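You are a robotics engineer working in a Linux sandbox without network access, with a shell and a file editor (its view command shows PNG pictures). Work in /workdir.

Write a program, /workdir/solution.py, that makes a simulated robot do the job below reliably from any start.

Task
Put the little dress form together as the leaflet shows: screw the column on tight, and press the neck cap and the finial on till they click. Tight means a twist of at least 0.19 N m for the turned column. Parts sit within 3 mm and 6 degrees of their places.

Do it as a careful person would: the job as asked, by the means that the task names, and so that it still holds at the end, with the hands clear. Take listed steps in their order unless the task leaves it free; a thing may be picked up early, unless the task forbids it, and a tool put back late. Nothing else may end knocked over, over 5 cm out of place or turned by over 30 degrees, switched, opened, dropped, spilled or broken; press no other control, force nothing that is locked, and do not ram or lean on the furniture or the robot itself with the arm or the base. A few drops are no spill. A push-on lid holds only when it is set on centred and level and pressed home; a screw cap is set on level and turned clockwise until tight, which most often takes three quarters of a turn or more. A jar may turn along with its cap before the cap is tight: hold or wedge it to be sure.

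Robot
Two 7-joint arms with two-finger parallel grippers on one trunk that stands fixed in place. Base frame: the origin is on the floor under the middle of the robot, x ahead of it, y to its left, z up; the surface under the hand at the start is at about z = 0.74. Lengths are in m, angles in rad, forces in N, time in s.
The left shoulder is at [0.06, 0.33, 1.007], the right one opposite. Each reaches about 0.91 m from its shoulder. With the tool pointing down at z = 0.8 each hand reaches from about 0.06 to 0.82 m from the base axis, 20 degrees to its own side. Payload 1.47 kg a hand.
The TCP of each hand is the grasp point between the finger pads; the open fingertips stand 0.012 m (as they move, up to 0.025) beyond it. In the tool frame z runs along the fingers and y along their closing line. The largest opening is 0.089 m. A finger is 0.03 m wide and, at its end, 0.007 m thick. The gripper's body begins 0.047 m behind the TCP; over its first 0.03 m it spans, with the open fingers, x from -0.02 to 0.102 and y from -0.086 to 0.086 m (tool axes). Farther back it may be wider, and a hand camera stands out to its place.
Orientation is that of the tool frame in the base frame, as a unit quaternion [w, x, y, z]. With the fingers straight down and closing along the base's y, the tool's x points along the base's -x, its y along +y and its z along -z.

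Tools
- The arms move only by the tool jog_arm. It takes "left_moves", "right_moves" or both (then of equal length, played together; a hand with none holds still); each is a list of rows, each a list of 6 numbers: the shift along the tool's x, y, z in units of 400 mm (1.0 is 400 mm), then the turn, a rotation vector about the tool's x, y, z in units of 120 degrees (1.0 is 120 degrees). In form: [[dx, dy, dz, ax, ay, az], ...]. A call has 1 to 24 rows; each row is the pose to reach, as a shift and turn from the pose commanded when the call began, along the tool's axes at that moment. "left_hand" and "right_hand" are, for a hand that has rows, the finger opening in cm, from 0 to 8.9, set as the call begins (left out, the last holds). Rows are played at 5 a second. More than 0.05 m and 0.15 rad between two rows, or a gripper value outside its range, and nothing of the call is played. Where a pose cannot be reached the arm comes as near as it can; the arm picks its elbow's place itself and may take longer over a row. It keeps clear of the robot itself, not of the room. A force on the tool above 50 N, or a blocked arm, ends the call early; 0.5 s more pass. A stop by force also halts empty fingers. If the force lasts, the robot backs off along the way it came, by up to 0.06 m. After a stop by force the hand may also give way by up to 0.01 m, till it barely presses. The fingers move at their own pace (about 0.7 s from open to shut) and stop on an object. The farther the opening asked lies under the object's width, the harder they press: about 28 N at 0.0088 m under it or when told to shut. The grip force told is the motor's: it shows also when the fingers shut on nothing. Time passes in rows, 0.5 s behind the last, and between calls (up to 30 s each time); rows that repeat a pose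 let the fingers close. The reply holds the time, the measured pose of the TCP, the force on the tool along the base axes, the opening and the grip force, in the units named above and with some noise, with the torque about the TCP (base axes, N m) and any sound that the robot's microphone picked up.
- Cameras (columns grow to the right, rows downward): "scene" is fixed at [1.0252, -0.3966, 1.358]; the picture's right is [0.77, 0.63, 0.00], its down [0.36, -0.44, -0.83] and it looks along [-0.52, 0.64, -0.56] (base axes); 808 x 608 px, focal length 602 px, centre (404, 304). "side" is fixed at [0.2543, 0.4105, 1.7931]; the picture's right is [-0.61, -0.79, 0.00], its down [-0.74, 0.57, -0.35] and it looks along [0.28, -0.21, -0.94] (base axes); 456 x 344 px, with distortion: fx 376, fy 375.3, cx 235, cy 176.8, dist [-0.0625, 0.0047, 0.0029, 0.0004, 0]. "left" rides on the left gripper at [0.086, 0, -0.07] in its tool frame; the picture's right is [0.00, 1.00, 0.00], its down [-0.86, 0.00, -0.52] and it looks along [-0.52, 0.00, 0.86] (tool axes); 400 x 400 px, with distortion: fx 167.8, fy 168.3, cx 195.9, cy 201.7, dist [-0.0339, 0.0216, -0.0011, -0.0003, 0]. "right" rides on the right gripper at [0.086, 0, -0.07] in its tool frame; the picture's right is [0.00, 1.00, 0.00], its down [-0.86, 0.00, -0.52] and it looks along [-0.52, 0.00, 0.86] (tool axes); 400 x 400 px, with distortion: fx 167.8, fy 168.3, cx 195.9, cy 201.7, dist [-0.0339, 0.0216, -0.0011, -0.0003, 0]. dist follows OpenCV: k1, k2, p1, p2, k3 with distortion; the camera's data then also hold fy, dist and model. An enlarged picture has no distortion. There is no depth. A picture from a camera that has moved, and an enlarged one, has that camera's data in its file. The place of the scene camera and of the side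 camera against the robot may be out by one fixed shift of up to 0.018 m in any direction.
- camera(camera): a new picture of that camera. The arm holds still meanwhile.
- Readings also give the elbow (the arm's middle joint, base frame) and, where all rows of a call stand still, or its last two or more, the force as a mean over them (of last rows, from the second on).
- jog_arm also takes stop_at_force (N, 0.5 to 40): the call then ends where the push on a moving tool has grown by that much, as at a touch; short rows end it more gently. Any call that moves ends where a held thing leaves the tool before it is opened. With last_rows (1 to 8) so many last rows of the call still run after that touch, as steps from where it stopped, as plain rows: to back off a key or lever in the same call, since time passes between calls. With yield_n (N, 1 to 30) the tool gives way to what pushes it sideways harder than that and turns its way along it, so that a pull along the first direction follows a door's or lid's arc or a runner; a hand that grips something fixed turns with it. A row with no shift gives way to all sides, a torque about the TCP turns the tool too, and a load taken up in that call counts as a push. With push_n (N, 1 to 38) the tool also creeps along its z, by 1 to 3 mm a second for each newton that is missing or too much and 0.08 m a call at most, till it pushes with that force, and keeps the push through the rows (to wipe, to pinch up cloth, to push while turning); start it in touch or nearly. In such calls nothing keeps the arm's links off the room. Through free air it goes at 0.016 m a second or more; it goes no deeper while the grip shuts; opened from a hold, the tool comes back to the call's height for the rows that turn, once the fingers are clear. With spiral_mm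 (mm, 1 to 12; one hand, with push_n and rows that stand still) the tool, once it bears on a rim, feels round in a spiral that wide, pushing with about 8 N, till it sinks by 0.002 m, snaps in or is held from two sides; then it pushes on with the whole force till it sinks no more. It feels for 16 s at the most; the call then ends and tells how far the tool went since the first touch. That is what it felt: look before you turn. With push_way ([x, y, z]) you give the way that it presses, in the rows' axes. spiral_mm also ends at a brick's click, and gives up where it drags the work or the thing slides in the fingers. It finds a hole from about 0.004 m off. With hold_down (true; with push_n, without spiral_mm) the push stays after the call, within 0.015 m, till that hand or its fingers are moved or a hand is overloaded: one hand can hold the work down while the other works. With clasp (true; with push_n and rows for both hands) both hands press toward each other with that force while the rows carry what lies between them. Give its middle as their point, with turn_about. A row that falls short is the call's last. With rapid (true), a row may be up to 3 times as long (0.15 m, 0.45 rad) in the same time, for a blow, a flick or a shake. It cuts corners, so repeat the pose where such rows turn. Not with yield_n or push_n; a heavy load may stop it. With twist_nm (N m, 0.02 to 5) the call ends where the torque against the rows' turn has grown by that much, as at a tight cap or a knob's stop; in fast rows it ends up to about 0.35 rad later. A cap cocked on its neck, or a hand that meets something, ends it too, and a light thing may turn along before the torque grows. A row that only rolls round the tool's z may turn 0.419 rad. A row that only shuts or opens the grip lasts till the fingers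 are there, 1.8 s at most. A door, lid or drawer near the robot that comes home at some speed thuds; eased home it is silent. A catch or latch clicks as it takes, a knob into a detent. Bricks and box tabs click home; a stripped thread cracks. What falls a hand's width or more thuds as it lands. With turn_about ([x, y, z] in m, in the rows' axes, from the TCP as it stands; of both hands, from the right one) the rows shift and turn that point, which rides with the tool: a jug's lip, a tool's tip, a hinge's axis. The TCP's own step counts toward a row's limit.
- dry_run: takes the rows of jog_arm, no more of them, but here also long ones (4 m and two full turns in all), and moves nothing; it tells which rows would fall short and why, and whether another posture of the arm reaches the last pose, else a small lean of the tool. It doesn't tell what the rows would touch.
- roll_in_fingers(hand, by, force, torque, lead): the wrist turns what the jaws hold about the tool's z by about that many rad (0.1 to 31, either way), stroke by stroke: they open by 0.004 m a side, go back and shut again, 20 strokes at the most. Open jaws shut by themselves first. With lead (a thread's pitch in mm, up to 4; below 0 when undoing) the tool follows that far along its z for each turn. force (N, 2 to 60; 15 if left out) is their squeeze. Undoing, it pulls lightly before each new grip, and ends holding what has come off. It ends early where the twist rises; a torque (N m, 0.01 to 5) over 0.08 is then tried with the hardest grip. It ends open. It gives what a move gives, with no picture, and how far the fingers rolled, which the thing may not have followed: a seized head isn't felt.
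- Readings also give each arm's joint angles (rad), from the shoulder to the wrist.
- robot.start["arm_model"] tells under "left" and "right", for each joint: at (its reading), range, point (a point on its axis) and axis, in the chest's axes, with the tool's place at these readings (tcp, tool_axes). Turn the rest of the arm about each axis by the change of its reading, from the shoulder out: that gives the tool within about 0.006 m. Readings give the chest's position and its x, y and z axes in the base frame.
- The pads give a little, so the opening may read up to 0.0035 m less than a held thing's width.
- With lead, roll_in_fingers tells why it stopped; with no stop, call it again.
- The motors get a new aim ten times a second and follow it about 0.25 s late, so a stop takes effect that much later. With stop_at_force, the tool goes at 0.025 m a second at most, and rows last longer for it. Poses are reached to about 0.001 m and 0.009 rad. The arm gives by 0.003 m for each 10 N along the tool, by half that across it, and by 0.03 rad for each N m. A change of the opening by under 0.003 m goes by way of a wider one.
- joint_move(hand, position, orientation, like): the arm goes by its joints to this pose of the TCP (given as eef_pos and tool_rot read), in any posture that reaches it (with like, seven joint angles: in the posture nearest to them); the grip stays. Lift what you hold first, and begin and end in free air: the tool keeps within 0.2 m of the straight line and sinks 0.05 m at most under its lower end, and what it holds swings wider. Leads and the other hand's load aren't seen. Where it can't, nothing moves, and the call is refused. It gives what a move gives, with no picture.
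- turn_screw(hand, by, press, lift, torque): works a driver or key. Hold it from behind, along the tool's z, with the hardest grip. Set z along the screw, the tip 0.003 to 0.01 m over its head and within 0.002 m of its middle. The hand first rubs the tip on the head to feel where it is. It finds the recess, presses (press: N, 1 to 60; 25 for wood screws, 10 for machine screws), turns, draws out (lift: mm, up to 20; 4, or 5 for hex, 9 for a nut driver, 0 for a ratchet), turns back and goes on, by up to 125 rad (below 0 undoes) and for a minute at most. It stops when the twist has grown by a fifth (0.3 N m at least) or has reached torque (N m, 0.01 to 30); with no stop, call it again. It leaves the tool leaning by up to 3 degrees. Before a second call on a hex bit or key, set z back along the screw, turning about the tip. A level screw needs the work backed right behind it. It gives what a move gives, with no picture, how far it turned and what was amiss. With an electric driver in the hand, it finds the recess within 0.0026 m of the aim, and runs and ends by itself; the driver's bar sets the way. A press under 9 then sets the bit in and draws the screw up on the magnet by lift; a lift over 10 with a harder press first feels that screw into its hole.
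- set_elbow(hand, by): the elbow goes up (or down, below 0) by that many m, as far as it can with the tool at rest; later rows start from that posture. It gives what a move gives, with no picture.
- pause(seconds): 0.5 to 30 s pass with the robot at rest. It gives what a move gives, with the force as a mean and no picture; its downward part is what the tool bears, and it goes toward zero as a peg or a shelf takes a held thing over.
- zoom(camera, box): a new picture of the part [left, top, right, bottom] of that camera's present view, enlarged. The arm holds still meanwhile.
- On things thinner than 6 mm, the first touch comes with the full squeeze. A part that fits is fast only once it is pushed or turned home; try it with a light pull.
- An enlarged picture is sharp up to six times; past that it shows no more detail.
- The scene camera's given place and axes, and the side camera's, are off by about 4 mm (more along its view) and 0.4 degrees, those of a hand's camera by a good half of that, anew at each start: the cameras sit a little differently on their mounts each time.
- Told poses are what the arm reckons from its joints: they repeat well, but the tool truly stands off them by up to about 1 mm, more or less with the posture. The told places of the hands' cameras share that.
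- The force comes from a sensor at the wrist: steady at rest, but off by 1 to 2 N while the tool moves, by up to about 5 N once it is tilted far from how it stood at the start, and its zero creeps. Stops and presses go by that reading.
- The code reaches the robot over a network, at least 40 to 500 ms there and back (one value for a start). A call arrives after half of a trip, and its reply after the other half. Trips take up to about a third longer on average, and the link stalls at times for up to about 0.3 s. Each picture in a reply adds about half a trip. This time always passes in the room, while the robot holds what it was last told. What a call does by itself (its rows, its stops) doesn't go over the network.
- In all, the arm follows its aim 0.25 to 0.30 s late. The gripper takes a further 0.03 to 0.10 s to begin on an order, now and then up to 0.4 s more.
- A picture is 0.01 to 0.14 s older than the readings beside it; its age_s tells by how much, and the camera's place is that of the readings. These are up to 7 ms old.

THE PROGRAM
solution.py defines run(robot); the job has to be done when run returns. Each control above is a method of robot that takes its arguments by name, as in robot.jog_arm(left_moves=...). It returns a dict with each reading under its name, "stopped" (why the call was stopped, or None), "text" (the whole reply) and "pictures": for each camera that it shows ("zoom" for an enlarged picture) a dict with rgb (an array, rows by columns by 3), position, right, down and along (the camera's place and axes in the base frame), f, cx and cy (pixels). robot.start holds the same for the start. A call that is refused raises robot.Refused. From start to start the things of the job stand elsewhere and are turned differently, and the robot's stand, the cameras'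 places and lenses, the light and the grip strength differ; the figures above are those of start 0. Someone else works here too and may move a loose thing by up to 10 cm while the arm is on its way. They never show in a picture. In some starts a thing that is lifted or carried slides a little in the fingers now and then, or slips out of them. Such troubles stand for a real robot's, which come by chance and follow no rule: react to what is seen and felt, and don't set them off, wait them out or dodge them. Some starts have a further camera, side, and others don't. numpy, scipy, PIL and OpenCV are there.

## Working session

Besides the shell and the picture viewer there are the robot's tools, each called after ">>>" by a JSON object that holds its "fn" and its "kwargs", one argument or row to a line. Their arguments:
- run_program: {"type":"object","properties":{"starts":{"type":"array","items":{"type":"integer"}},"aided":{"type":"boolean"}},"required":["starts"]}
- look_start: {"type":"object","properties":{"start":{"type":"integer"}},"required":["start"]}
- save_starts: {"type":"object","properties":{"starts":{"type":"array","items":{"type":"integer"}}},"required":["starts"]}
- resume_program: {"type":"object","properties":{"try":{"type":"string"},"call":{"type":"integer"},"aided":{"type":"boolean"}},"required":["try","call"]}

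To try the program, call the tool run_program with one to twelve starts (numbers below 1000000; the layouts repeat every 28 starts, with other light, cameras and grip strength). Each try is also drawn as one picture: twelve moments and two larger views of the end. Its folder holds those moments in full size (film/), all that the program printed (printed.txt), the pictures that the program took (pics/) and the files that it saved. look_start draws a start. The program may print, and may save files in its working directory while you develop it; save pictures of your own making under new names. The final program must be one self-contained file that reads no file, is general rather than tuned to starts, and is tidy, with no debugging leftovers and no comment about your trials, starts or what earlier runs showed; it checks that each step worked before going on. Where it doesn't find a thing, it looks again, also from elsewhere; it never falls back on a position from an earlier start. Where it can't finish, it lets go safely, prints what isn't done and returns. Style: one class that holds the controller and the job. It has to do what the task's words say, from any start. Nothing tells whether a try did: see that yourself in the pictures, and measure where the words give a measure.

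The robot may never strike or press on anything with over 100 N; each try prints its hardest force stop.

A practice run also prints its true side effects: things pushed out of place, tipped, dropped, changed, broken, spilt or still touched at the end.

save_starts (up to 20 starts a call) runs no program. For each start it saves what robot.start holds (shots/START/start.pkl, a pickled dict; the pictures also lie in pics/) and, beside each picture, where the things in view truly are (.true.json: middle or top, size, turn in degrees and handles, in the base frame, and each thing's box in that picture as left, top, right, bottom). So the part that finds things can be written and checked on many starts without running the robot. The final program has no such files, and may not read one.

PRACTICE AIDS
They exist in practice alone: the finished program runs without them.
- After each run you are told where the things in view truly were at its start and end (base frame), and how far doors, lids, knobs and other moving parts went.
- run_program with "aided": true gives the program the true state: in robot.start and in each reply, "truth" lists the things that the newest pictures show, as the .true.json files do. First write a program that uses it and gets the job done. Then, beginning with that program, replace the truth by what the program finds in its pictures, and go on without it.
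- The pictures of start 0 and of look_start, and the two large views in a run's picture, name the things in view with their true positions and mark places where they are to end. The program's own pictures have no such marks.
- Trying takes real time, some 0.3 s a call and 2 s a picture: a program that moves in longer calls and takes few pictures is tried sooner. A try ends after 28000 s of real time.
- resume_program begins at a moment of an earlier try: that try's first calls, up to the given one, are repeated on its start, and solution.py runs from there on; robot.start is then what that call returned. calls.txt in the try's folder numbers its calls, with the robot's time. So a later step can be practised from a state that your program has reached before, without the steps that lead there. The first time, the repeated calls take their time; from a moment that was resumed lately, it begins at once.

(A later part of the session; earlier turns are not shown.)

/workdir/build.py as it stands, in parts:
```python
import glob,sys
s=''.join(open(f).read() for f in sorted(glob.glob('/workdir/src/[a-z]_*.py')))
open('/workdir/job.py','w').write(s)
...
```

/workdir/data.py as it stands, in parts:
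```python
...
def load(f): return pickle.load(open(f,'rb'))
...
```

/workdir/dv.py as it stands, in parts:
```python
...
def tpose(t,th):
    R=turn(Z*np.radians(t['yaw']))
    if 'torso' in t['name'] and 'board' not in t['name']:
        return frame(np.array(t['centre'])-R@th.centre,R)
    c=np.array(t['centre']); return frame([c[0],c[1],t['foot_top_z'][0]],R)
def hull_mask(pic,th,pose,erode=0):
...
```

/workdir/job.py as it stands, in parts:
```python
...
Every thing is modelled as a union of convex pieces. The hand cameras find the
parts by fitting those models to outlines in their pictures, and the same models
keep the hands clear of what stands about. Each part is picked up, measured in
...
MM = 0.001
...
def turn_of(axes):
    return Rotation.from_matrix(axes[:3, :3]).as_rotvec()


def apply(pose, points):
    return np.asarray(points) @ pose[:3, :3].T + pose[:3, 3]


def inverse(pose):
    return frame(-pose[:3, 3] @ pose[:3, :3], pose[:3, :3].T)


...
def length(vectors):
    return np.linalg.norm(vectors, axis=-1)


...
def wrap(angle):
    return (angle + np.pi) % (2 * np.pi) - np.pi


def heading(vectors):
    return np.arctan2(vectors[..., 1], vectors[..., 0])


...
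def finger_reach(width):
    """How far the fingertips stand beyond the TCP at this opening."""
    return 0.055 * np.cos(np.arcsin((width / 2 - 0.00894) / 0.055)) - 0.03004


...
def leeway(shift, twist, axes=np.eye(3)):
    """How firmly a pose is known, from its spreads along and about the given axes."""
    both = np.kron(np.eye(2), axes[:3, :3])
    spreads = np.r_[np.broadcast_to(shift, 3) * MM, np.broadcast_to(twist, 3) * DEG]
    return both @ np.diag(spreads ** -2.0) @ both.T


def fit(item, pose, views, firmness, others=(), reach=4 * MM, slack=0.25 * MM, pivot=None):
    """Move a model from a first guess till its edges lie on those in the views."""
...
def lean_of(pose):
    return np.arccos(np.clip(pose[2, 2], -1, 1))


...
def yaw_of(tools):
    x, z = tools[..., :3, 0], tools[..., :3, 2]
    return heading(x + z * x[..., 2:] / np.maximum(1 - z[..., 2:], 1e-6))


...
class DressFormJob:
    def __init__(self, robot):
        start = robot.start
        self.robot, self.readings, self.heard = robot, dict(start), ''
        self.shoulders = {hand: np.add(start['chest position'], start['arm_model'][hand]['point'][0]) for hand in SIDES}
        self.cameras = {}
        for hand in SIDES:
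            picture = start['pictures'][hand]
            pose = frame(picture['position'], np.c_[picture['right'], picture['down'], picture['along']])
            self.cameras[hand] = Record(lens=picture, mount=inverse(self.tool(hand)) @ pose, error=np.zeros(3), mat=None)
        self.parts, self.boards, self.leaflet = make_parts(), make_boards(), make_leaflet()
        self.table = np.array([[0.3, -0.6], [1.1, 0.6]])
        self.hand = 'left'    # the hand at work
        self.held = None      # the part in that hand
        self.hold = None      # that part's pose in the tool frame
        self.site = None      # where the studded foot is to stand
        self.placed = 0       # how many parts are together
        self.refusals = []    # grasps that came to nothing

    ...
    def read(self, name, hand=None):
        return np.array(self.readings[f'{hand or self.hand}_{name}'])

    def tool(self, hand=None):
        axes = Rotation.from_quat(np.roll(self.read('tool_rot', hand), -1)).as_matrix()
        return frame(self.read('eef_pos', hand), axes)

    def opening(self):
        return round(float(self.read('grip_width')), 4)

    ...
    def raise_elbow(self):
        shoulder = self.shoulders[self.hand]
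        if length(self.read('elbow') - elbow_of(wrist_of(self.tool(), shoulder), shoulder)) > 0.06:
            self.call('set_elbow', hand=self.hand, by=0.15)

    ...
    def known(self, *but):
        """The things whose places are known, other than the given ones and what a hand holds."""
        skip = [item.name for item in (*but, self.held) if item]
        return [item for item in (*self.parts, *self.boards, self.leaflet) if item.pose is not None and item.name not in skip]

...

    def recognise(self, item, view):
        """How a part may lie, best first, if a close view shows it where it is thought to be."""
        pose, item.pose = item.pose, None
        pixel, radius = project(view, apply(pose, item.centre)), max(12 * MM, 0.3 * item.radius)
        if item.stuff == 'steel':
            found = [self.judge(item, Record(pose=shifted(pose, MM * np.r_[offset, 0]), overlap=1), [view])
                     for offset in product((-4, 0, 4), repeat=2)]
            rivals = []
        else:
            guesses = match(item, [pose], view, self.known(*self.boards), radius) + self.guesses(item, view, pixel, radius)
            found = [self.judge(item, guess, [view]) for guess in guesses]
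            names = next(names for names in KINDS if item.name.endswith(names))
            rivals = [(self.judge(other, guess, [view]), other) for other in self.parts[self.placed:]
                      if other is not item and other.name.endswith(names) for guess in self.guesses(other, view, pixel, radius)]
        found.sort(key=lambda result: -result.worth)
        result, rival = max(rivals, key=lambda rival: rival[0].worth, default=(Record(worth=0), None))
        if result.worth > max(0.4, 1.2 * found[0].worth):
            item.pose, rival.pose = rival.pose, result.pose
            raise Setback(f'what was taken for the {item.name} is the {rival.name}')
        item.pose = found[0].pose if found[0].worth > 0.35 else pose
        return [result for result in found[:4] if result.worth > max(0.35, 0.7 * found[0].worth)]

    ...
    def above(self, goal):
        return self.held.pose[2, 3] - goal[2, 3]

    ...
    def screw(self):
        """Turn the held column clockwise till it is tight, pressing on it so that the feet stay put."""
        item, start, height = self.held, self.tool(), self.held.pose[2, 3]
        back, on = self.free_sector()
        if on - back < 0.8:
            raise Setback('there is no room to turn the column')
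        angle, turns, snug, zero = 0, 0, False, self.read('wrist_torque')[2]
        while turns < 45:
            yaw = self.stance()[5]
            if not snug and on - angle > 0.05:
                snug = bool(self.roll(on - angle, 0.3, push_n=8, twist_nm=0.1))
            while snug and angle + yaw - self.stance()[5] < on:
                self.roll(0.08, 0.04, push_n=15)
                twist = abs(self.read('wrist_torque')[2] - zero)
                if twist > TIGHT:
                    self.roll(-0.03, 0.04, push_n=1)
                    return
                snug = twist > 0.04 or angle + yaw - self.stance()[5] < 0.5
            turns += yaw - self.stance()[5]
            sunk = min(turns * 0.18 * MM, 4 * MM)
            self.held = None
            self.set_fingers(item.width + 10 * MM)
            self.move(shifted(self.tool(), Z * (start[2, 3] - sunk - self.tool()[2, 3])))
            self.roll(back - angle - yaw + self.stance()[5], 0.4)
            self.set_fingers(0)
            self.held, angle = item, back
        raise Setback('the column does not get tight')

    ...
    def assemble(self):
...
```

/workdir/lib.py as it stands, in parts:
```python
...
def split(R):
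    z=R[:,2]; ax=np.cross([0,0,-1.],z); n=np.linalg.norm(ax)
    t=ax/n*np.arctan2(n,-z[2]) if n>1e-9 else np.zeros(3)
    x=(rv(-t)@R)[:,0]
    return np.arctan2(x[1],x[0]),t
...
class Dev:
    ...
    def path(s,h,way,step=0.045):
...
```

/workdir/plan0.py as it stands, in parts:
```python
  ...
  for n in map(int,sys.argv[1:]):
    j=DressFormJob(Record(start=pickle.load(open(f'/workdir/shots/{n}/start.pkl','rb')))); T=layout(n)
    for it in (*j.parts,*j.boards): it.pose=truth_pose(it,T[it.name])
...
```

```bash
cd /workdir && df -h /workdir /tmp | cat; cat > dev.py <<'E'
import sys,time,pickle,traceback,json
sys.path.insert(0,'/workdir')
from job import *
import job as J
def short(n): return n.split()[0][:3]+n.split()[1][:3] if ' ' in n else n
def mm(v): return '['+' '.join('%.1f'%x for x in np.asarray(v)*1000)+']'
class Dev(DressFormJob):
    def __init__(s,robot):
        s.n=0; s.T={}; s.fresh=set(); s.logf=open('log.txt','w',buffering=1); s.t0=time.process_time(); s.np=0; s.notes=[]
        super().__init__(robot)
        pickle.dump(robot.start,open('start.pkl','wb'))
    def log(s,*a): print('%d t%.0f'%(s.n,s.readings['t']),*a,file=s.logf)
    def call(s,name,**k):
        s.n+=1; r=super().call(name,**k)
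        if r.get('truth') is not None and r.get('pictures'):
            s.fresh={t['name'] for t in r['truth']}
            for t in r['truth']: s.T[t['name']]=t
        extra=[l for l in r['text'].split('\n') if l and not l.startswith(('left_','right_','t:','chest','zoom','picture'))]
        if name!='zoom' and (r['stopped'] or any(w in r['text'] for w in('heard','reach','leant','short'))): s.log('  !',name,s.hand,{a:b for a,b in k.items() if 'moves' not in a},' '.join(extra)[:170],'F',s.read('wrist_force'))
        if name=='set_elbow': s.log('  elbow',s.read('elbow'))
        return r
    def state(s):
        return dict(poses={i.name:None if i.pose is None else i.pose.copy() for i in (*s.parts,*s.boards,s.leaflet)},hand=s.hand,held=s.held and s.held.name,hold=s.hold,site=s.site,placed=s.placed,table=s.table,
            readings={k:v for k,v in s.readings.items() if k not in('pictures','truth','arm_model')},cams={h:(c.error,c.mat) for h,c in s.cameras.items()},truth={k:v for k,v in s.T.items()},fresh=s.fresh)
    def view_of(s,p):
        who=[f.name for f in traceback.extract_stack() if f.filename.endswith('job.py') and f.name not in('look','view_of')][-1]
        d=s.state(); d['pic']=dict(p,rgb=cv2.imencode('.png',p['rgb'])[1]); pickle.dump(d,open('s%03d_%s.pkl'%(s.n,who),'wb')); s.np+=1
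        return super().view_of(p)
    def err(s,it,pose=None):
        pose=it.pose if pose is None else pose
        if pose is None: return 'NONE'
        if it.name not in s.T: return 'at'+mm(apply(pose,it.centre))+' t%.1f'%np.degrees(lean_of(pose))
        t=s.T[it.name]; e=apply(pose,it.centre)-t['centre']; y=''
        if getattr(it,'ways',1) is not None: y=' y%.1f'%np.degrees(wrap(2*(heading(pose[:3,0])-np.radians(t['yaw'])))/2)
        return ('' if it.name in s.fresh else '~')+'e'+mm(e)+' t%.1f/%s'%(np.degrees(lean_of(pose)),t.get('tilt'))+y
    def survey(s):
        super().survey(); s.log('table',s.table.round(3).ravel(),'cam',[mm(c.error) for c in s.cameras.values()])
        for i in (*s.parts,*s.boards,s.leaflet): s.log('  ',short(i.name),s.err(i))
    def choose_site(s):
        w=super().choose_site(); s.log('site',s.site[:2,3].round(3),round(np.degrees(heading(s.site[:3,0]))),[i.name for i in w]); return w
    def plan(s,item,to_seat):
        t=time.process_time(); g,a=super().plan(item,to_seat)
        if g: s.log('plan',short(item.name),g.hand,'seat' if a.seat else 'aside','c%.1f'%g.cost,'tilt%.0f'%np.degrees(np.arccos(min(1,-g.tool[2,2]))),'roll%.0f'%np.degrees(wrap(yaw_of(g.tool)-heading(g.tool[:3,3]-s.shoulders[g.hand]))),'tip',mm(apply(inverse(g.hold),Z*finger_reach(item.width))),'cpu%.0f'%(time.process_time()-t))
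        else: s.log('plan',short(item.name),'NONE')
        return g,a
    def recognise(s,item,view):
        r=super().recognise(item,view); s.log('  recognise',short(item.name),s.err(item),['%.2f/%.0f'%(x.worth,np.degrees(lean_of(x.pose))) for x in r]); return r
    def confirm(s,item,g,v):
        r=super().confirm(item,g,v); s.log('  confirm',r,s.err(item),'sc%.2f'%s.score(item,v[-1])); return r
    def score(s,item,v): return fit(item,item.pose,[v],leeway(0.05,0.05),s.known(item),0.5*MM).score
    def measure_hold(s,v):
        b=s.hold
        try: super().measure_hold(v)
        finally:
            d=inverse(b)@s.hold; s.log('  hold w%.1f f%.0f'%(s.opening()*1000,s.read('finger_force')),'d',mm(apply(s.hold,s.held.centre)-apply(b,s.held.centre)),'r%.1f'%np.degrees(length(turn_of(d))),s.err(s.held),'sc%.2f'%s.score(s.held,v))
    def find_foot(s,v,*a):
        b=s.parts[0].pose; r=super().find_foot(v,*a); s.log('  foot',r,'d',mm((s.parts[0].pose-b)[:3,3]),s.err(s.parts[0]),'sc%.2f'%s.score(s.parts[0],v[-1])); return r
    def find_guide(s,g,v):
        b=g.pose; r=super().find_guide(g,v); s.log('  guide',short(g.name),r,'d',mm((g.pose-b)[:3,3]),s.err(g),'sc%.2f'%s.score(g,v[-1])); return r
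    def lower(s,goal):
        s.goal=goal
        try: super().lower(goal)
        finally: s.goal=None
    goal=None
    def press(s,goal):
        s.goal=goal
        try: super().press(goal)
        finally: s.goal=None
    def feel(s,g,f,**k):
        r=super().feel(g,f,**k)
        if s.goal is not None and s.held: s.log('  feel',f,r,'above%.1f'%(s.above(s.goal)*1000),'off',mm((s.held.pose-s.goal)[:2,3]),'F',s.read('wrist_force'))
        return r
    def roll(s,by,step,**k):
        r=super().roll(by,step,**k); s.log('  roll %.2f'%by,k,'z%.1f'%(s.tool()[2,3]*1000),'xy',mm(s.tool()[:2,3]),'T',s.read('wrist_torque')[2],'F',s.read('wrist_force'),'w%.1f'%(s.opening()*1000)); return r
    def check_seated(s,item):
        try: super().check_seated(item)
        finally: s.log('  seated',short(item.name),s.err(item),'z',s.T.get(item.name,{}).get('foot_top_z'))
    def search(s,item):
        s.log('search',item.name)
        try: super().search(item)
        finally: s.log('  found',s.err(item))
    def recover(s):
        e=sys.exc_info()[1]; s.log('SETBACK',e,[f.name for f in traceback.extract_tb(e.__traceback__) if f.filename.endswith('job.py')][-4:]); s.notes.append(str(e)); super().recover()
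def run(robot,cls=Dev):
    d=cls(robot); J.print=d.log
    try: d.assemble()
    except BaseException as e:
        d.log(traceback.format_exc()); print('CRASH',repr(e)[:150])
    d.log('END placed',d.placed,'cpu%.0f'%(time.process_time()-d.t0),'pics',d.np)
    print('placed',d.placed,'setbacks',len(d.notes))
def restore(f):
    d=pickle.load(open(f,'rb')); j=DressFormJob(Record(start=pickle.load(open(f.rsplit('/',1)[0]+'/start.pkl','rb'))))
    j.readings.update(d['readings']); j.hand,j.hold,j.site,j.placed,j.table=d['hand'],d['hold'],d['site'],d['placed'],d['table']
    for i in (*j.parts,*j.boards,j.leaflet):
        i.pose=d['poses'][i.name]
        if i.name==d['held']: j.held=i
    for h,(e,m) in d['cams'].items(): j.cameras[h].error,j.cameras[h].mat=e,m
    j.T=d['truth']; j.fresh=d['fresh']; v=j.view_of(dict(d['pic'],rgb=cv2.imdecode(d['pic']['rgb'],1))); return j,v
E
cat > solution.py <<'E'
import sys; sys.path.insert(0,'/workdir')
from dev import run
E
python -c "import dev"
```

```text
Filesystem      Size  Used Avail Use% Mounted on
/dev/vda        252G  2.6G   79G   4% /
/dev/vda        252G  2.6G   79G   4% /
```

>>> {"fn": "run_program", "kwargs": {
  "starts": [11,3],
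  "aided": true
}}

```text
start 11: the program ran to its end; ended at 837 s after 447 calls; force stops 0; side effects: none; picture: runs/013_start11/film.png
truly, at the start (base frame, m): studded foot middle [0.465, -0.085, 0.761], turned 100.0 degrees; cross foot middle [0.595, 0.044, 0.751], turned 25.0 degrees; brass rosette middle [0.432, 0.303, 0.744], turned 43.0 degrees; steel pole middle [0.658, 0.29, 0.794], turned -97.0 degrees; brass sleeve middle [0.685, 0.217, 0.759], turned -136.0 degrees; linen torso middle [0.681, -0.378, 0.815], turned -54.0 degrees; turned column middle [0.591, 0.251, 0.774], turned -42.0 degrees; neck cap middle [0.646, -0.049, 0.75], turned 51.0 degrees; brass finial middle [0.472, -0.366, 0.755], turned -134.0 degrees; torso board middle [0.57, -0.255, 0.75], turned -90.0 degrees; stand parts board middle [0.589, 0.231, 0.755], turned -97.0 degrees
truly, at the end (base frame, m): studded foot middle [0.46, 0.028, 0.761], turned -135.0 degrees; cross foot middle [0.46, 0.028, 0.751], turned -46.0 degrees; brass rosette middle [0.46, 0.028, 0.767], turned 7.0 degrees; steel pole middle [0.46, 0.028, 0.846], turned -130.0 degrees; brass sleeve middle [0.46, 0.028, 0.835], turned -164.0 degrees; linen torso middle [0.461, 0.028, 0.921], turned 46.0 degrees; turned column middle [0.46, 0.028, 0.798], turned -75.0 degrees; neck cap middle [0.46, 0.028, 0.996], turned 62.0 degrees; brass finial middle [0.46, 0.028, 1.014], turned -80.0 degrees; torso board middle [0.57, -0.255, 0.75], turned -90.0 degrees; stand parts board middle [0.589, 0.231, 0.755], turned -97.0 degrees
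placed 9 setbacks 4

start 3: the program ran to its end; ended at 792 s after 336 calls; force stops 0; side effects: none; picture: runs/013_start3/film.png
truly, at the start (base frame, m): studded foot middle [0.516, -0.068, 0.761], turned 25.0 degrees; cross foot middle [0.57, 0.042, 0.751], turned -164.0 degrees; brass rosette middle [0.684, 0.021, 0.744], turned -63.0 degrees; steel pole middle [0.691, 0.271, 0.794], turned -90.0 degrees; brass sleeve middle [0.729, 0.378, 0.751], turned -128.0 degrees; linen torso middle [0.595, -0.424, 0.815], turned -117.0 degrees; turned column middle [0.457, 0.112, 0.766], turned 57.0 degrees; neck cap middle [0.589, -0.15, 0.75], turned 119.0 degrees; brass finial middle [0.526, -0.332, 0.755], turned 99.0 degrees; torso board middle [0.62, -0.255, 0.75], turned -90.0 degrees; stand parts board middle [0.628, 0.206, 0.755], turned -90.0 degrees
truly, at the end (base frame, m): studded foot middle [0.519, -0.015, 0.761], turned 20.0 degrees; cross foot middle [0.519, -0.015, 0.751], turned 111.0 degrees; brass rosette middle [0.519, -0.014, 0.767], turned -100.0 degrees; steel pole middle [0.691, 0.271, 0.794], turned -90.0 degrees; brass sleeve middle [0.729, 0.378, 0.751], turned -128.0 degrees; linen torso middle [0.595, -0.424, 0.815], turned -117.0 degrees; turned column middle [0.519, -0.015, 0.798], turned 9.0 degrees; neck cap middle [0.589, -0.15, 0.75], turned 119.0 degrees; brass finial middle [0.526, -0.332, 0.755], turned 99.0 degrees; torso board middle [0.62, -0.255, 0.75], turned -90.0 degrees
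placed 3 setbacks 12
```

```bash
cd /workdir; grep -v " roll " runs/013_start11/log.txt | cut -c1-190
```

```text
7 t20   ! set_elbow right {'hand': 'right', 'by': 0.15} right hand out of reach, approached as far as the arm can: row 1 F [ 0.2 -0.2  0.1]
7 t20   elbow [-0.0709 -0.301   1.273 ]
20 t38   ! set_elbow right {'hand': 'right', 'by': 0.15} right hand out of reach, approached as far as the arm can: row 1 F [-0.1 -0.5  0.2]
20 t38   elbow [-0.0801 -0.425   1.252 ]
27 t46   ! set_elbow right {'hand': 'right', 'by': 0.15} right hand out of reach, approached as far as the arm can: row 1 F [-0.1 -0.1  0.1]
27 t46   elbow [-0.066  -0.389   1.2697]
40 t61   ! set_elbow left {'hand': 'left', 'by': 0.15} left hand out of reach, approached as far as the arm can: row 1 F [ 0.5 -0.1 -0.4]
40 t61   elbow [-0.104  0.4    1.246]
44 t61 table [ 0.36  -0.696  1.18   0.652] cam ['[-2.0 1.9 -6.4]', '[1.7 1.3 -1.5]']
44 t61    stufoo e[1.7 -0.1 -0.7] t0.2/0 y-0.4
44 t61    crofoo e[1.7 -0.3 0.6] t0.0/0 y-0.1
44 t61    braros e[2.1 0.8 0.5] t0.0/0
44 t61    turcol e[2.5 0.9 0.4] t0.1/0
44 t61    stepol e[3.2 0.3 0.7] t0.0/0
44 t61    brasle e[9.7 1.4 -8.0] t0.0/0
44 t61    lintor e[-1.7 -1.3 0.4] t0.2/0 y-1.6
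44 t61    neccap e[-0.5 -1.5 0.4] t0.0/0
44 t61    brafin e[-1.2 -0.7 0.2] t0.0/0
44 t61    stapar e[2.4 0.9 0.6] t0.0/0 y0.1
44 t61    torboa e[-0.9 -0.9 -1.2] t0.0/0 y-0.1
44 t61    leaflet ~e[4.0 18.0 -0.5] t0.0/0 y0.0
44 t61 site [0.456 0.028] 45 []
44 t61 plan stufoo left seat c1.1 tilt0 roll-37 tip [30.0 0.0 6.0] cpu2
47 t92   recognise stufoo e[2.0 0.3 0.3] t0.2/0 y-0.6 ['0.93/0', '0.92/0']
47 t92 plan stufoo left seat c1.1 tilt0 roll-37 tip [30.0 0.0 6.0] cpu2
50 t98   confirm True e[2.2 0.1 1.5] t0.3/0 y-0.5 sc0.85
60 t111   hold w18.1 f28 d [0.5 -1.7 -0.2] r0.3 e[2.0 0.4 2.4] t0.5/0 y0.4 sc0.76
64 t118   hold w18.1 f28 d [0.0 2.0 0.8] r0.6 e[1.8 -0.3 1.6] t0.3/1 y-0.6 sc0.84
68 t125   ! jog_arm left {'stop_at_force': 3} left joints allow a turn about the tool's z of: [5.236, -2.269] stopped in row 7 (left hand): the force on the tool changed by as much as was as
71 t128   seated stufoo e[1.5 -0.5 -0.3] t0.3/0 y0.0 z [0.74, 0.781]
71 t128 plan crofoo left seat c1.0 tilt0 roll55 tip [-30.0 0.0 6.0] cpu2
75 t134   recognise crofoo e[1.1 -0.5 1.4] t0.1/0 y-0.1 ['0.92/0', '0.84/0']
75 t134 plan crofoo left seat c1.0 tilt0 roll55 tip [-30.0 0.0 6.0] cpu2
78 t140   confirm True e[1.1 -0.4 2.2] t0.2/0 y-0.1 sc0.94
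88 t153   hold w18.1 f28 d [-0.6 0.7 -0.2] r0.2 e[1.2 -0.3 2.4] t0.4/0 y0.2 sc0.87
91 t158   foot True d [0.4 0.8 0.5] e[1.9 0.3 0.2] t0.3/0 y0.1 sc0.82
94 t162   hold w18.1 f28 d [-0.5 -1.8 2.1] r2.1 e[1.8 0.7 2.1] t2.1/2 y0.2 sc0.80
94 t162   foot True d [0.2 0.3 1.6] e[2.1 0.6 1.8] t0.3/0 y0.2 sc0.71
96 t164   hold w18.1 f28 d [-0.0 -0.3 0.1] r0.1 e[1.1 0.6 2.4] t0.2/1 y0.1 sc0.81
96 t164   foot True d [0.0 -0.1 0.5] e[2.1 0.5 2.3] t0.2/0 y0.2 sc0.64
100 t172   ! jog_arm left {'stop_at_force': 4} left joints allow a turn about the tool's z of: [3.665, -3.84] stopped in row 16 (left hand): the force on the tool changed by as much as was a
100 t172   feel 4 True above-0.3 off [-0.7 -0.0] F [-0.1  0.2  1.3]
103 t175   guide stufoo True d [-0.1 0.1 -0.3] e[2.0 0.6 2.0] t0.2/0 y0.2 sc0.61
103 t175   seated crofoo e[1.4 0.5 2.7] t0.1/0 y0.0 z [0.74, 0.763]
103 t175 plan braros left seat c2.9 tilt0 roll-6 tip [0.0 0.0 3.5] cpu12
107 t192   recognise braros e[1.5 -0.5 1.5] t0.0/0 ['1.12/0', '1.12/0', '1.00/8']
107 t192 plan braros left seat c2.7 tilt0 roll-3 tip [0.0 0.0 3.5] cpu11
109 t206   confirm True e[1.6 -0.2 2.5] t0.0/0 sc0.86
119 t218   hold w31.4 f28 d [0.2 -0.1 0.1] r0.0 e[1.7 0.4 2.0] t0.1/0 sc0.91
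122 t223   foot True d [0.1 -0.0 0.2] e[2.1 0.6 2.2] t0.2/0 y0.1 sc0.87
125 t226   hold w31.4 f28 d [-0.5 -1.4 -0.4] r0.2 e[1.4 0.6 2.4] t0.3/0 sc0.86
125 t226   foot True d [-0.1 -0.0 0.1] e[2.0 0.6 2.3] t0.2/0 y0.2 sc0.75
129 t234   ! jog_arm left {'stop_at_force': 4} left joints allow a turn about the tool's z of: [3.665, -3.84] stopped in row 11 (left hand): the force on the tool changed by as much as was a
129 t234   feel 4 True above0.1 off [0.7 0.2] F [ 0.2 -0.2  0.2]
132 t237   guide stufoo True d [0.4 0.1 -0.4] e[1.4 0.6 1.9] t0.2/0 y0.3 sc0.84
132 t237   seated braros e[1.7 0.9 2.7] t0.0/0 z [0.763, 0.772]
132 t237 plan turcol left seat c0.5 tilt0 roll-5 tip [0.0 0.0 20.0] cpu1
135 t243   recognise turcol e[1.6 -0.0 1.2] t0.1/0 ['1.20/0', '1.17/0']
135 t243 plan turcol left seat c0.5 tilt0 roll-4 tip [0.0 0.0 20.0] cpu1
138 t247   confirm True e[1.8 0.2 2.2] t0.2/0 sc0.66
148 t261   hold w26.6 f28 d [-0.1 -0.3 1.0] r0.1 e[1.5 -0.0 2.2] t0.8/0 sc0.59
151 t266   foot True d [0.1 -0.3 0.2] e[1.5 0.3 2.1] t0.2/0 y0.2 sc0.91
155 t270   hold w26.6 f28 d [-0.6 -0.2 0.0] r0.1 e[2.0 0.2 3.3] t0.5/0 sc0.64
155 t270   foot True d [-0.1 0.1 0.4] e[1.4 0.4 2.5] t0.2/0 y0.2 sc0.75
159 t277   ! jog_arm left {'stop_at_force': 4} left joints allow a turn about the tool's z of: [3.316, -3.665] stopped in row 7 (left hand): the force on the tool changed by as much as was a
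159 t277   feel 4 True above3.3 off [0.0 0.3] F [-0.4 -0.1 -0.1]
185 t344   ! jog_arm left {'push_n': 8, 'twist_nm': 0.1} left joints allow a turn about the tool's z of: [3.665, -3.84] stopped in row 11 (left hand): the torque grew by the amount asked; th
195 t358   guide stufoo False d [0.0 0.0 0.0] e[-2.6 2.4 2.5] t0.2/0 y0.2 sc0.08
195 t358   seated turcol e[0.2 3.3 2.8] t0.3/0 z [0.772, 0.824]
195 t358 plan stepol left seat c0.5 tilt0 roll-1 tip [0.0 0.0 61.0] cpu2
198 t365   recognise stepol e[3.2 -1.5 -0.0] t2.3/0 ['1.17/2', '1.16/3', '1.14/2', '1.12/0']
198 t365 plan stepol left seat c0.5 tilt2 roll-8 tip [0.0 0.0 41.0] cpu3
201 t371   confirm True e[2.4 -0.4 1.0] t2.3/0 sc0.78
211 t384   hold w10.0 f28 d [0.2 0.1 -0.9] r0.1 e[2.1 0.1 1.6] t2.1/1 sc0.69
214 t390   foot True d [4.2 -2.1 -0.1] e[1.7 0.3 2.4] t0.2/0 y-0.6 sc0.90
214 t390   guide turcol True d [-3.4 -1.0 -0.2] e[1.0 0.1 2.5] t0.3/0 sc0.67
218 t394   hold w10.0 f28 d [-0.0 -0.4 -0.2] r0.0 e[2.2 -0.3 2.5] t0.1/2 sc0.64
218 t394   guide turcol True d [0.1 0.1 -0.5] e[1.2 0.3 2.0] t0.3/0 sc0.58
222 t401   ! jog_arm left {'stop_at_force': 4} left joints allow a turn about the tool's z of: [3.316, -2.967] stopped in row 5 (left hand): the force on the tool changed by as much as was a
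222 t401   feel 4 True above23.2 off [-0.2 0.5] F [-0.4 -0.6  0.7]
227 t409   ! jog_arm left {'stop_at_force': 4} left joints allow a turn about the tool's z of: [3.84, -2.967] stopped in row 14 (left hand): the force on the tool changed by as much as was a
227 t409   feel 4 True above-0.3 off [1.7 -1.3] F [-0.3 -0.1  0.7]
230 t412   guide turcol True d [0.6 -0.0 0.7] e[1.8 0.2 2.7] t0.3/0 sc0.68
230 t412   seated stepol e[2.7 -0.8 2.7] t0.1/0 z [0.8, 0.892]
230 t412 plan brasle left seat c1.1 tilt0 roll-2 tip [0.0 0.0 12.8] cpu3
234 t422   recognise brasle e[1.1 -0.2 0.4] t0.0/0 ['1.03/0', '1.03/3']
234 t422 plan brasle left seat c0.7 tilt0 roll-6 tip [0.0 0.0 5.7] cpu1
237 t426   confirm True e[1.3 0.0 2.0] t0.1/0 sc0.78
247 t439   hold w17.8 f29 d [-0.2 -0.2 -0.6] r0.1 e[1.5 -0.5 2.5] t0.1/0 sc0.84
249 t445   ! jog_arm left {} left joints allow a turn about the tool's z of: [2.967, -2.967] heard: thud stopped in row 9 (left hand): the held thing left the tool; the commanded pose is now
249 t445 Setback: the brass sleeve slipped out of the fingers.
249 t445 SETBACK the brass sleeve slipped out of the fingers ['travel', 'play', 'jog', 'send']
252 t450 plan brasle left seat c0.7 tilt0 roll-0 tip [0.0 0.0 5.7] cpu2
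255 t455   recognise brasle e[-142.2 -79.0 177.7] t0.2/90 []
255 t455 search brass sleeve
267 t471   ! set_elbow left {'hand': 'left', 'by': 0.15} left hand out of reach, approached as far as the arm can: row 1 F [-0.8  0.1 -0.3]
267 t471   elbow [-0.1     0.4021  1.2479]
274 t478   ! set_elbow left {'hand': 'left', 'by': 0.15} left hand out of reach, approached as far as the arm can: row 1 F [-0.2 -0.1  0.1]
274 t478   elbow [-0.063   0.4099  1.2659]
283 t491   ! set_elbow right {'hand': 'right', 'by': 0.15} right hand out of reach, approached as far as the arm can: row 1 F [ 0.1 -0.6  0. ]
283 t491   elbow [-0.0999 -0.404   1.2471]
287 t491   found e[2.1 -0.4 -0.4] t84.8/90
287 t491 Setback: the brass sleeve was not where it had been seen.
287 t491 SETBACK the brass sleeve was not where it had been seen ['assemble', 'carry', 'approach']
290 t506 plan brasle left seat c5.7 tilt32 roll-28 tip [3.8 0.0 8.4] cpu13
293 t523   ! set_elbow right {'hand': 'right', 'by': 0.15} right hand out of reach, approached as far as the arm can: row 1 F [ 0.1 -0.2  0. ]
293 t523   elbow [-0.062  -0.4141  1.2649]
296 t528   recognise brasle e[1.2 -0.7 0.1] t84.8/90 ['0.99/85', '0.91/90']
296 t528 plan brasle left seat c5.4 tilt32 roll-29 tip [3.8 0.0 8.4] cpu12
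299 t545   confirm True e[1.2 -0.6 1.4] t84.8/90 sc0.61
309 t559   hold w18.1 f28 d [-0.5 -1.3 -0.3] r4.9 e[2.2 -0.1 2.4] t89.6/90 sc0.72
309 t559 Setback: the brass sleeve cannot be put there as it is held.
309 t559 SETBACK the brass sleeve cannot be put there as it is held ['carry', 'fit_on', 'line_up', 'goal_for']
312 t565 plan brasle left seat c4.1 tilt60 roll-30 tip [0.5 0.0 10.9] cpu68
315 t599   recognise brasle e[-1.9 3.4 1.9] t0.0/90 ['0.41/0', '0.36/92']
315 t599 plan brasle left seat c0.7 tilt0 roll-6 tip [0.0 0.0 5.7] cpu2
318 t605 Setback: the brass sleeve is no longer where it was.
318 t605 SETBACK the brass sleeve is no longer where it was ['assemble', 'carry', 'approach', 'confirm']
321 t610 plan brasle left seat c0.7 tilt0 roll-6 tip [0.0 0.0 5.7] cpu1
324 t614   recognise brasle e[1.6 -0.2 0.3] t90.0/90 ['0.90/90']
324 t614 plan brasle left seat c4.7 tilt60 roll-30 tip [-7.4 0.0 4.6] cpu14
327 t636   ! set_elbow left {'hand': 'left', 'by': 0.15} left hand out of reach, approached as far as the arm can: row 1 F [-0.2  0.3  0.5]
327 t636   elbow [0.2089 0.303  1.2629]
328 t636   confirm True e[1.6 0.1 -0.5] t90.0/90 sc0.81
338 t649   hold w17.8 f28 d [1.3 -0.9 -0.7] r0.9 e[1.1 0.9 0.4] t90.8/90 sc0.65
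341 t656   foot True d [0.3 0.0 0.0] e[2.0 0.3 2.4] t0.2/0 y-0.7 sc0.94
341 t656   guide stepol True d [-0.5 0.9 -0.0] e[2.5 0.1 2.6] t0.1/0 sc0.84
344 t660   hold w17.8 f28 d [-1.4 -0.9 -2.0] r0.7 e[2.2 -0.5 2.3] t0.5/1 sc0.67
344 t660   guide stepol True d [0.1 -0.1 -0.7] e[2.7 0.1 2.0] t0.1/0 sc0.80
349 t673   ! jog_arm left {'stop_at_force': 4} left joints allow a turn about the tool's z of: [2.443, -4.712] stopped in row 7 (left hand): the force on the tool changed by as much as was a
349 t673   feel 4 True above-0.7 off [0.3 -0.3] F [-0.9 -0.4  1.2]
352 t676   guide stepol True d [0.4 -0.3 -0.1] e[2.0 -1.2 1.9] t0.1/0 sc0.77
352 t676   seated brasle e[2.3 -1.2 1.9] t0.0/0 z [0.824, 0.846]
352 t676 plan lintor right seat c1.1 tilt0 roll-31 tip [0.0 0.0 136.5] cpu1
357 t690   recognise lintor e[-1.7 -0.4 0.2] t0.4/0 y-0.6 ['0.60/0', '0.59/0', '0.56/0']
357 t690 plan lintor right seat c0.9 tilt0 roll-24 tip [0.0 0.0 136.5] cpu1
360 t696   confirm True e[-1.7 -0.5 0.1] t0.4/0 y-0.6 sc0.49
370 t710   hold w23.3 f28 d [0.4 0.8 0.8] r0.9 e[-1.1 0.3 0.2] t1.0/1 y-0.5 sc0.41
373 t717   foot True d [-2.1 0.9 -0.5] e[-0.1 -0.8 2.0] t0.2/0 y-0.7 sc0.90
373 t717   guide stepol True d [-0.5 -0.3 -0.1] e[-0.5 -0.6 1.3] t0.1/0 sc0.85
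377 t724   hold w23.3 f28 d [0.5 -0.5 1.2] r0.5 e[-0.6 -0.9 -1.3] t0.4/0 y-0.9 sc0.48
377 t724   guide stepol True d [-0.0 0.0 -0.1] e[-0.5 -0.6 1.2] t0.1/0 sc0.00
381 t734   feel 4 False above-2.2 off [0.1 -0.1] F [-0.6 -1.   2.4]
384 t737   guide stepol False d [0.0 0.0 0.0] e[-0.5 -0.6 1.2] t0.1/0 sc0.00
384 t737   seated lintor e[0.0 -0.1 1.2] t0.3/0 y-0.6 z [0.846, 0.996]
384 t737 plan neccap right seat c1.1 tilt0 roll-3 tip [0.0 0.0 6.6] cpu1
387 t743   recognise neccap e[-0.9 -0.5 0.4] t0.0/0 ['1.21/0', '1.21/0']
387 t743 plan neccap right seat c1.1 tilt0 roll-2 tip [0.0 0.0 6.6] cpu1
390 t748   confirm True e[-0.9 -0.4 0.5] t0.0/0 sc0.80
400 t761   hold w27.8 f28 d [0.1 -0.4 -0.7] r0.0 e[-0.9 0.2 -0.5] t0.2/1 sc0.77
403 t767   foot False d [0.0 0.0 0.0] e[-0.1 -0.8 2.0] t0.2/0 y-0.7 sc0.00
403 t767   guide lintor True d [-0.7 -0.3 -1.3] e[-0.6 -0.4 -0.1] t0.3/0 y-0.4 sc0.63
406 t771   hold w27.8 f28 d [-0.0 0.2 -0.1] r0.0 e[-1.2 0.4 -0.4] t0.4/1 sc0.67
406 t771   guide lintor True d [-0.1 0.0 -0.2] e[-0.7 -0.4 -0.3] t0.2/0 y-0.3 sc0.55
410 t778   ! jog_arm right {'stop_at_force': 4} right joints allow a turn about the tool's z of: [2.793, -3.316] stopped in row 8 (right hand): the force on the tool changed by as much as wa
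410 t778   feel 4 True above1.6 off [0.2 0.6] F [-0.1 -0.5  0.8]
411 t781   ! jog_arm right {'stop_at_force': 18} right joints allow a turn about the tool's z of: [2.793, -3.316] heard: snap F [-0.6 -0.9 11. ]
411 t781   feel 18 False above0.2 off [0.7 1.6] F [-0.6 -0.9 11. ]
415 t786   guide lintor True d [-0.2 -0.1 -0.1] e[-0.9 -0.5 -0.3] t0.3/0 y-0.2 sc0.49
415 t786   seated neccap e[-1.3 -0.9 0.2] t0.0/0 z [0.986, 1.007]
415 t786 plan brafin right seat c1.0 tilt0 roll6 tip [0.0 0.0 12.5] cpu1
419 t794   recognise brafin e[-1.3 -0.2 0.1] t0.0/0 ['1.09/0', '1.09/0']
419 t794 plan brafin right seat c1.0 tilt0 roll-3 tip [0.0 0.0 12.5] cpu1
422 t799   confirm True e[-1.3 -0.2 0.0] t0.0/0 sc0.91
432 t812   hold w17.8 f28 d [0.1 0.1 -0.5] r0.0 e[-1.9 0.6 -0.5] t0.1/0 sc0.91
435 t818   foot False d [0.0 0.0 0.0] e[-0.1 -0.8 2.0] t0.2/0 y-0.7 sc0.00
435 t818   guide neccap True d [1.0 0.3 0.2] e[-0.3 -0.6 0.4] t0.0/0 sc0.90
438 t822   hold w17.8 f27 d [0.1 -0.1 0.9] r0.0 e[-0.5 -0.0 -0.4] t0.1/0 sc0.78
438 t822   guide neccap True d [-0.2 0.1 0.9] e[-0.4 -0.5 1.2] t0.0/0 sc0.76
440 t826   ! jog_arm right {'stop_at_force': 4} right joints allow a turn about the tool's z of: [3.142, -2.967] heard: snap stopped in row 7 (right hand): the force on the tool changed by a
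440 t826   feel 4 True above-1.3 off [0.2 0.1] F [ 0.2 -0.7  0.2]
444 t830   guide neccap True d [0.3 0.2 -0.1] e[-0.2 -0.3 1.2] t0.0/0 sc0.87
444 t830   seated brafin e[-0.2 -0.2 0.9] t0.0/0 z [0.999, 1.03]
447 t837   ! set_elbow right {'hand': 'right', 'by': 0.15} right hand out of reach, approached as far as the arm can: row 1 F [ 0.2 -1.1 -0.2]
447 t837   elbow [-0.0701 -0.3551  1.2729]
447 t837 The dress form is together.
447 t837 END placed 9 cpu213 pics 76
```

```bash
cd /workdir && grep -n "SETBACK" runs/013_start3/log.txt | cut -c1-200; awk '/plan turcol/{f=1} f' runs/013_start3/log.txt | head -62 | cut -c1-170
```

```text
115:235 t368 SETBACK the turned column does not sit right ['assemble', 'carry', 'fit_on', 'check_seated']
121:241 t379 SETBACK the left hand has nowhere to look from ['carry', 'approach', 'search', 'viewpoint']
134:276 t444 SETBACK there is no way to take the turned column ['assemble', 'carry', 'approach', 'plan_or_clear']
139:282 t482 SETBACK there is no way to take the turned column ['assemble', 'carry', 'approach', 'plan_or_clear']
144:288 t519 SETBACK there is no way to take the turned column ['assemble', 'carry', 'approach', 'plan_or_clear']
149:294 t557 SETBACK there is no way to take the turned column ['assemble', 'carry', 'approach', 'plan_or_clear']
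154:300 t594 SETBACK there is no way to take the turned column ['assemble', 'carry', 'approach', 'plan_or_clear']
159:306 t632 SETBACK there is no way to take the turned column ['assemble', 'carry', 'approach', 'plan_or_clear']
164:312 t669 SETBACK there is no way to take the turned column ['assemble', 'carry', 'approach', 'plan_or_clear']
169:318 t706 SETBACK there is no way to take the turned column ['assemble', 'carry', 'approach', 'plan_or_clear']
174:324 t743 SETBACK there is no way to take the turned column ['assemble', 'carry', 'approach', 'plan_or_clear']
179:330 t780 SETBACK there is no way to take the turned column ['assemble', 'carry', 'approach', 'plan_or_clear']
152 t236 plan turcol left seat c0.5 tilt0 roll-2 tip [0.0 0.0 20.0] cpu1
155 t241   recognise turcol e[1.2 0.3 0.8] t0.1/0 ['1.21/0', '1.20/0']
155 t241 plan turcol left seat c0.5 tilt0 roll-0 tip [0.0 0.0 20.0] cpu1
158 t245   confirm True e[1.3 0.3 1.4] t0.2/0 sc0.63
168 t256   hold w26.8 f21 d [0.4 -0.3 -0.4] r0.1 e[0.4 -0.1 1.4] t0.3/0 sc0.65
171 t259   foot True d [-0.2 -0.3 0.1] e[1.2 0.8 0.9] t0.2/0 y-0.4 sc0.90
175 t263   hold w26.8 f20 d [-0.2 -0.2 0.8] r0.1 e[1.2 0.5 2.2] t0.2/0 sc0.66
175 t263   foot True d [-0.0 -0.0 -0.2] e[1.1 0.8 0.8] t0.2/0 y-0.4 sc0.86
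179 t268   ! jog_arm left {'stop_at_force': 4} left joints allow a turn about the tool's z of: [3.84, -3.491] stopped in row 7 (left hand): the force on the tool changed 
179 t268   feel 4 True above3.6 off [0.6 -0.0] F [-0.2 -0.5  1. ]
180 t272   roll 2.60 {'push_n': 8, 'twist_nm': 0.1} z821.4 xy [513.3 -12.4] T 0.03 F [-1.5  2.   9.4] w26.8
183 t278   roll -5.00 {} z816.8 xy [513.0 -11.0] T 0.0 F [-0.4  0.   1.2] w36.8
185 t283   roll 5.00 {'push_n': 8, 'twist_nm': 0.1} z815.8 xy [512.7 -12.6] T 0.03 F [-1.6  0.   6.5] w26.8
188 t289   roll -5.00 {} z816.7 xy [513.3 -11.4] T 0.01 F [-0.4 -0.2  0.8] w36.8
190 t294   roll 5.00 {'push_n': 8, 'twist_nm': 0.1} z815.2 xy [512.2 -13.2] T 0.03 F [-3.6  0.7  8.3] w26.8
193 t300   roll -5.00 {} z815.5 xy [513.1 -11.4] T 0.0 F [-0.4  0.   1. ] w36.8
195 t306   roll 5.00 {'push_n': 8, 'twist_nm': 0.1} z814.4 xy [512.6 -12.8] T 0.02 F [-2.4 -0.1  7.2] w26.4
198 t312   roll -5.00 {} z814.7 xy [513.3 -11.1] T 0.01 F [-0.1  0.   0.7] w36.4
200 t318   roll 5.00 {'push_n': 8, 'twist_nm': 0.1} z813.5 xy [512.7 -12.9] T 0.02 F [-3.9  0.8  9.2] w26.8
203 t324   roll -5.00 {} z814.3 xy [513.6 -11.3] T 0.01 F [-0.2 -0.1  0.5] w36.8
205 t328   ! jog_arm left {'push_n': 8, 'twist_nm': 0.1} left joints allow a turn about the tool's z of: [3.665, -3.665] stopped in row 10 (left hand): the torque grew by
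205 t328   roll 5.00 {'push_n': 8, 'twist_nm': 0.1} z813.4 xy [514.2 -13.6] T -0.01 F [-0.2 -0.2  0.8] w26.8
206 t329   roll 0.08 {'push_n': 15} z811.6 xy [516.0 -14.9] T 0.03 F [-2.5  2.3 13. ] w26.8
207 t331   roll 0.08 {'push_n': 15} z810.0 xy [516.5 -15.2] T 0.09 F [-2.3  1.1 12.7] w26.8
208 t332   roll 0.08 {'push_n': 15} z809.9 xy [516.6 -15.5] T 0.14 F [-2.7  0.5 14.2] w26.4
209 t333   roll 0.08 {'push_n': 15} z809.8 xy [516.3 -15.8] T 0.17 F [-2.4  0.6 13.9] w26.4
210 t335   roll 0.08 {'push_n': 15} z809.7 xy [516.4 -16.1] T 0.21 F [-3.3  1.1 15.8] w26.4
211 t336   roll 0.08 {'push_n': 15} z809.6 xy [516.9 -16.5] T 0.21 F [-1.9  0.1 14. ] w26.8
212 t337   roll 0.08 {'push_n': 15} z809.5 xy [517.0 -16.8] T 0.24 F [-3.5 -0.2 15.2] w26.8
213 t339   roll 0.08 {'push_n': 15} z809.2 xy [516.9 -16.9] T 0.22 F [-1.7 -1.  14.3] w26.8
214 t340   roll 0.08 {'push_n': 15} z808.9 xy [516.8 -17.2] T 0.22 F [-1.3 -1.1 14.4] w26.8
215 t341   roll 0.08 {'push_n': 15} z808.7 xy [516.6 -17.7] T 0.19 F [-1.7 -1.8 14.6] w26.8
216 t343   roll 0.08 {'push_n': 15} z808.8 xy [516.1 -18.4] T 0.17 F [-2.  -1.8 14.3] w26.8
217 t344   roll 0.08 {'push_n': 15} z808.5 xy [515.8 -18.0] T 0.16 F [-2.4 -1.6 15.1] w26.8
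218 t345   roll 0.08 {'push_n': 15} z808.4 xy [516.0 -17.3] T 0.18 F [-3.1  0.  14.3] w26.8
219 t347   roll 0.08 {'push_n': 15} z806.6 xy [516.0 -16.2] T 0.03 F [-3.8  0.3 12.8] w26.8
222 t352   roll -3.63 {} z811.8 xy [514.9 -13.9] T 0.01 F [-0.4 -0.1  0.9] w36.0
224 t355   ! jog_arm left {'push_n': 8, 'twist_nm': 0.1} left joints allow a turn about the tool's z of: [5.76, -1.396] stopped in row 3 (left hand): the torque grew by t
224 t355   roll 5.00 {'push_n': 8, 'twist_nm': 0.1} z811.8 xy [514.7 -15.6] T 0.0 F [-0.7  0.   1. ] w26.8
225 t356   roll 0.08 {'push_n': 15} z811.4 xy [517.3 -16.5] T 0.14 F [-4.2  1.9 14.3] w26.8
226 t357   roll 0.08 {'push_n': 15} z810.1 xy [517.5 -17.3] T 0.13 F [-2.3  0.9 13.6] w26.8
227 t359   roll 0.08 {'push_n': 15} z809.5 xy [517.5 -17.7] T 0.12 F [-3.1  0.8 15.1] w26.8
228 t360   roll 0.08 {'push_n': 15} z809.1 xy [517.5 -18.0] T 0.08 F [-3.2  0.8 15.3] w26.8
229 t361   roll 0.08 {'push_n': 15} z809.0 xy [517.1 -18.9] T 0.21 F [-3.8 -0.7 15.2] w26.4
230 t363   roll 0.08 {'push_n': 15} z809.0 xy [516.8 -19.3] T 0.26 F [-3.2  0.  15. ] w26.8
231 t364   roll 0.08 {'push_n': 15} z809.2 xy [516.5 -19.6] T 0.28 F [-3.9 -0.5 15.1] w26.8
232 t365   roll -0.03 {'push_n': 1} z809.2 xy [517.3 -17.8] T -0.04 F [ 0.1 -1.6  6.9] w26.8
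235 t368   guide stufoo False d [0.0 0.0 0.0] e[-5.9 3.8 0.8] t0.2/0 y24.6 sc0.03
235 t368   seated turcol e[-5.6 3.7 1.4] t0.0/0 z [0.772, 0.824]
235 t368 Setback: the turned column does not sit right.
235 t368 SETBACK the turned column does not sit right ['assemble', 'carry', 'fit_on', 'check_seated']
238 t372 plan turcol left seat c0.6 tilt0 roll-7 tip [0.0 0.0 23.0] cpu2
241 t379   recognise turcol e[-5.6 3.7 1.4] t0.0/0 []
241 t379 search turned column
241 t379   found NONE
241 t379 Setback: the left hand has nowhere to look from.
241 t379 SETBACK the left hand has nowhere to look from ['carry', 'approach', 'search', 'viewpoint']
244 t384 search turned column
253 t393   ! set_elbow left {'hand': 'left', 'by': 0.15} left hand out of reach, approached as far as the arm can: row 1 F [-0.3 -0.4  0.8]
253 t393   elbow [-0.0863  0.4191  1.25  ]
260 t399   ! set_elbow left {'hand': 'left', 'by': 0.15} left hand out of reach, approached as far as the arm can: row 1 F [-0.2  0.1  0.5]
260 t399   elbow [-0.07    0.3699  1.272 ]
```

```bash
cd /workdir && python - <<'E'
import glob,os,re,time
for r in ('runs/013_start11','runs/013_start3'):
    fs=sorted(glob.glob(r+'/s[0-9]*.pkl')); t0=os.path.getmtime(r+'/start.pkl'); T={int(l.split()[0]):float(l.split()[1]) for l in open(r+'/calls.txt') if l[0].isdigit()}
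    print(r,time.strftime('%H:%M:%S',time.gmtime(t0)),' '.join(f"{f.split('/')[-1][1:4]}:{T[int(f.split('/')[-1][1:4])]:.0f}/{os.path.getmtime(f)-t0:.0f}" for f in fs[::3]), 'log end %.0f'%(os.path.getmtime(r+'/log.txt')-t0), 'film %.0f'%(os.path.getmtime(r+'/film.png')-t0))
E
grep " roll " runs/013_start11/log.txt | cut -c1-140 | tail -13; du -sh runs/013_start11
```

```text
runs/013_start11 12:27:55 011:27/24 031:50/47 047:92/101 064:119/132 078:141/160 094:162/186 107:193/228 122:223/270 135:243/296 151:266/326 198:365/513 214:390/548 234:422/600 255:456/647 271:473/672 296:528/752 315:599/903 328:636/959 344:661/996 360:696/1049 377:724/1089 390:748/1127 406:772/1159 422:799/1205 438:822/1233 log end 1254 film -1798028875
runs/013_start3 12:27:57 010:21/19 031:42/40 047:75/87 063:96/111 081:127/144 095:146/168 112:167/193 127:195/231 142:221/269 155:241/295 171:259/319 241:379/559 266:403/596 282:482/935 300:595/1375 318:706/1793 log end 2109 film -1798028878
173 t314   roll -5.00 {} z816.6 xy [458.2 27.5] T -0.01 F [ 0.1 -0.2  0.2] w36.3
175 t320   roll 5.00 {'push_n': 8, 'twist_nm': 0.1} z815.8 xy [458.3 27.1] T 0.03 F [-2.4  0.9  9.5] w26.6
178 t326   roll -5.00 {} z815.8 xy [457.8 27.8] T 0.0 F [-0.6 -0.3  0.3] w36.3
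180 t333   roll 5.00 {'push_n': 8, 'twist_nm': 0.1} z814.6 xy [458.0 26.7] T 0.03 F [-1.3  0.6  7.7] w26.6
183 t339   roll -5.00 {} z815.5 xy [458.3 28.4] T -0.01 F [-0.1 -0.3  0. ] w36.6
185 t344   roll 5.00 {'push_n': 8, 'twist_nm': 0.1} z815.0 xy [459.0 26.2] T -0.01 F [-0.6 -0.2  0. ] w26.6
186 t346   roll 0.08 {'push_n': 15} z814.9 xy [461.0 24.9] T 0.14 F [-3.5  2.  15. ] w26.6
187 t347   roll 0.08 {'push_n': 15} z814.0 xy [461.3 24.7] T 0.1 F [-1.6  0.4 12.5] w26.6
188 t349   roll 0.08 {'push_n': 15} z813.5 xy [461.4 24.5] T 0.19 F [-2.   0.8 14.6] w26.3
189 t350   roll 0.08 {'push_n': 15} z813.2 xy [461.4 24.0] T 0.2 F [-2.3  1.6 14.8] w26.3
190 t352   roll 0.08 {'push_n': 15} z813.0 xy [461.4 23.8] T 0.24 F [-2.4  1.1 14.7] w26.3
191 t353   roll 0.08 {'push_n': 15} z812.7 xy [461.5 23.7] T 0.31 F [-2.2 -0.6 14.6] w26.6
192 t354   roll -0.03 {'push_n': 1} z812.7 xy [461.0 24.1] T -0.04 F [ 0.8 -1.6  5.6] w26.6
51M	runs/013_start11
```

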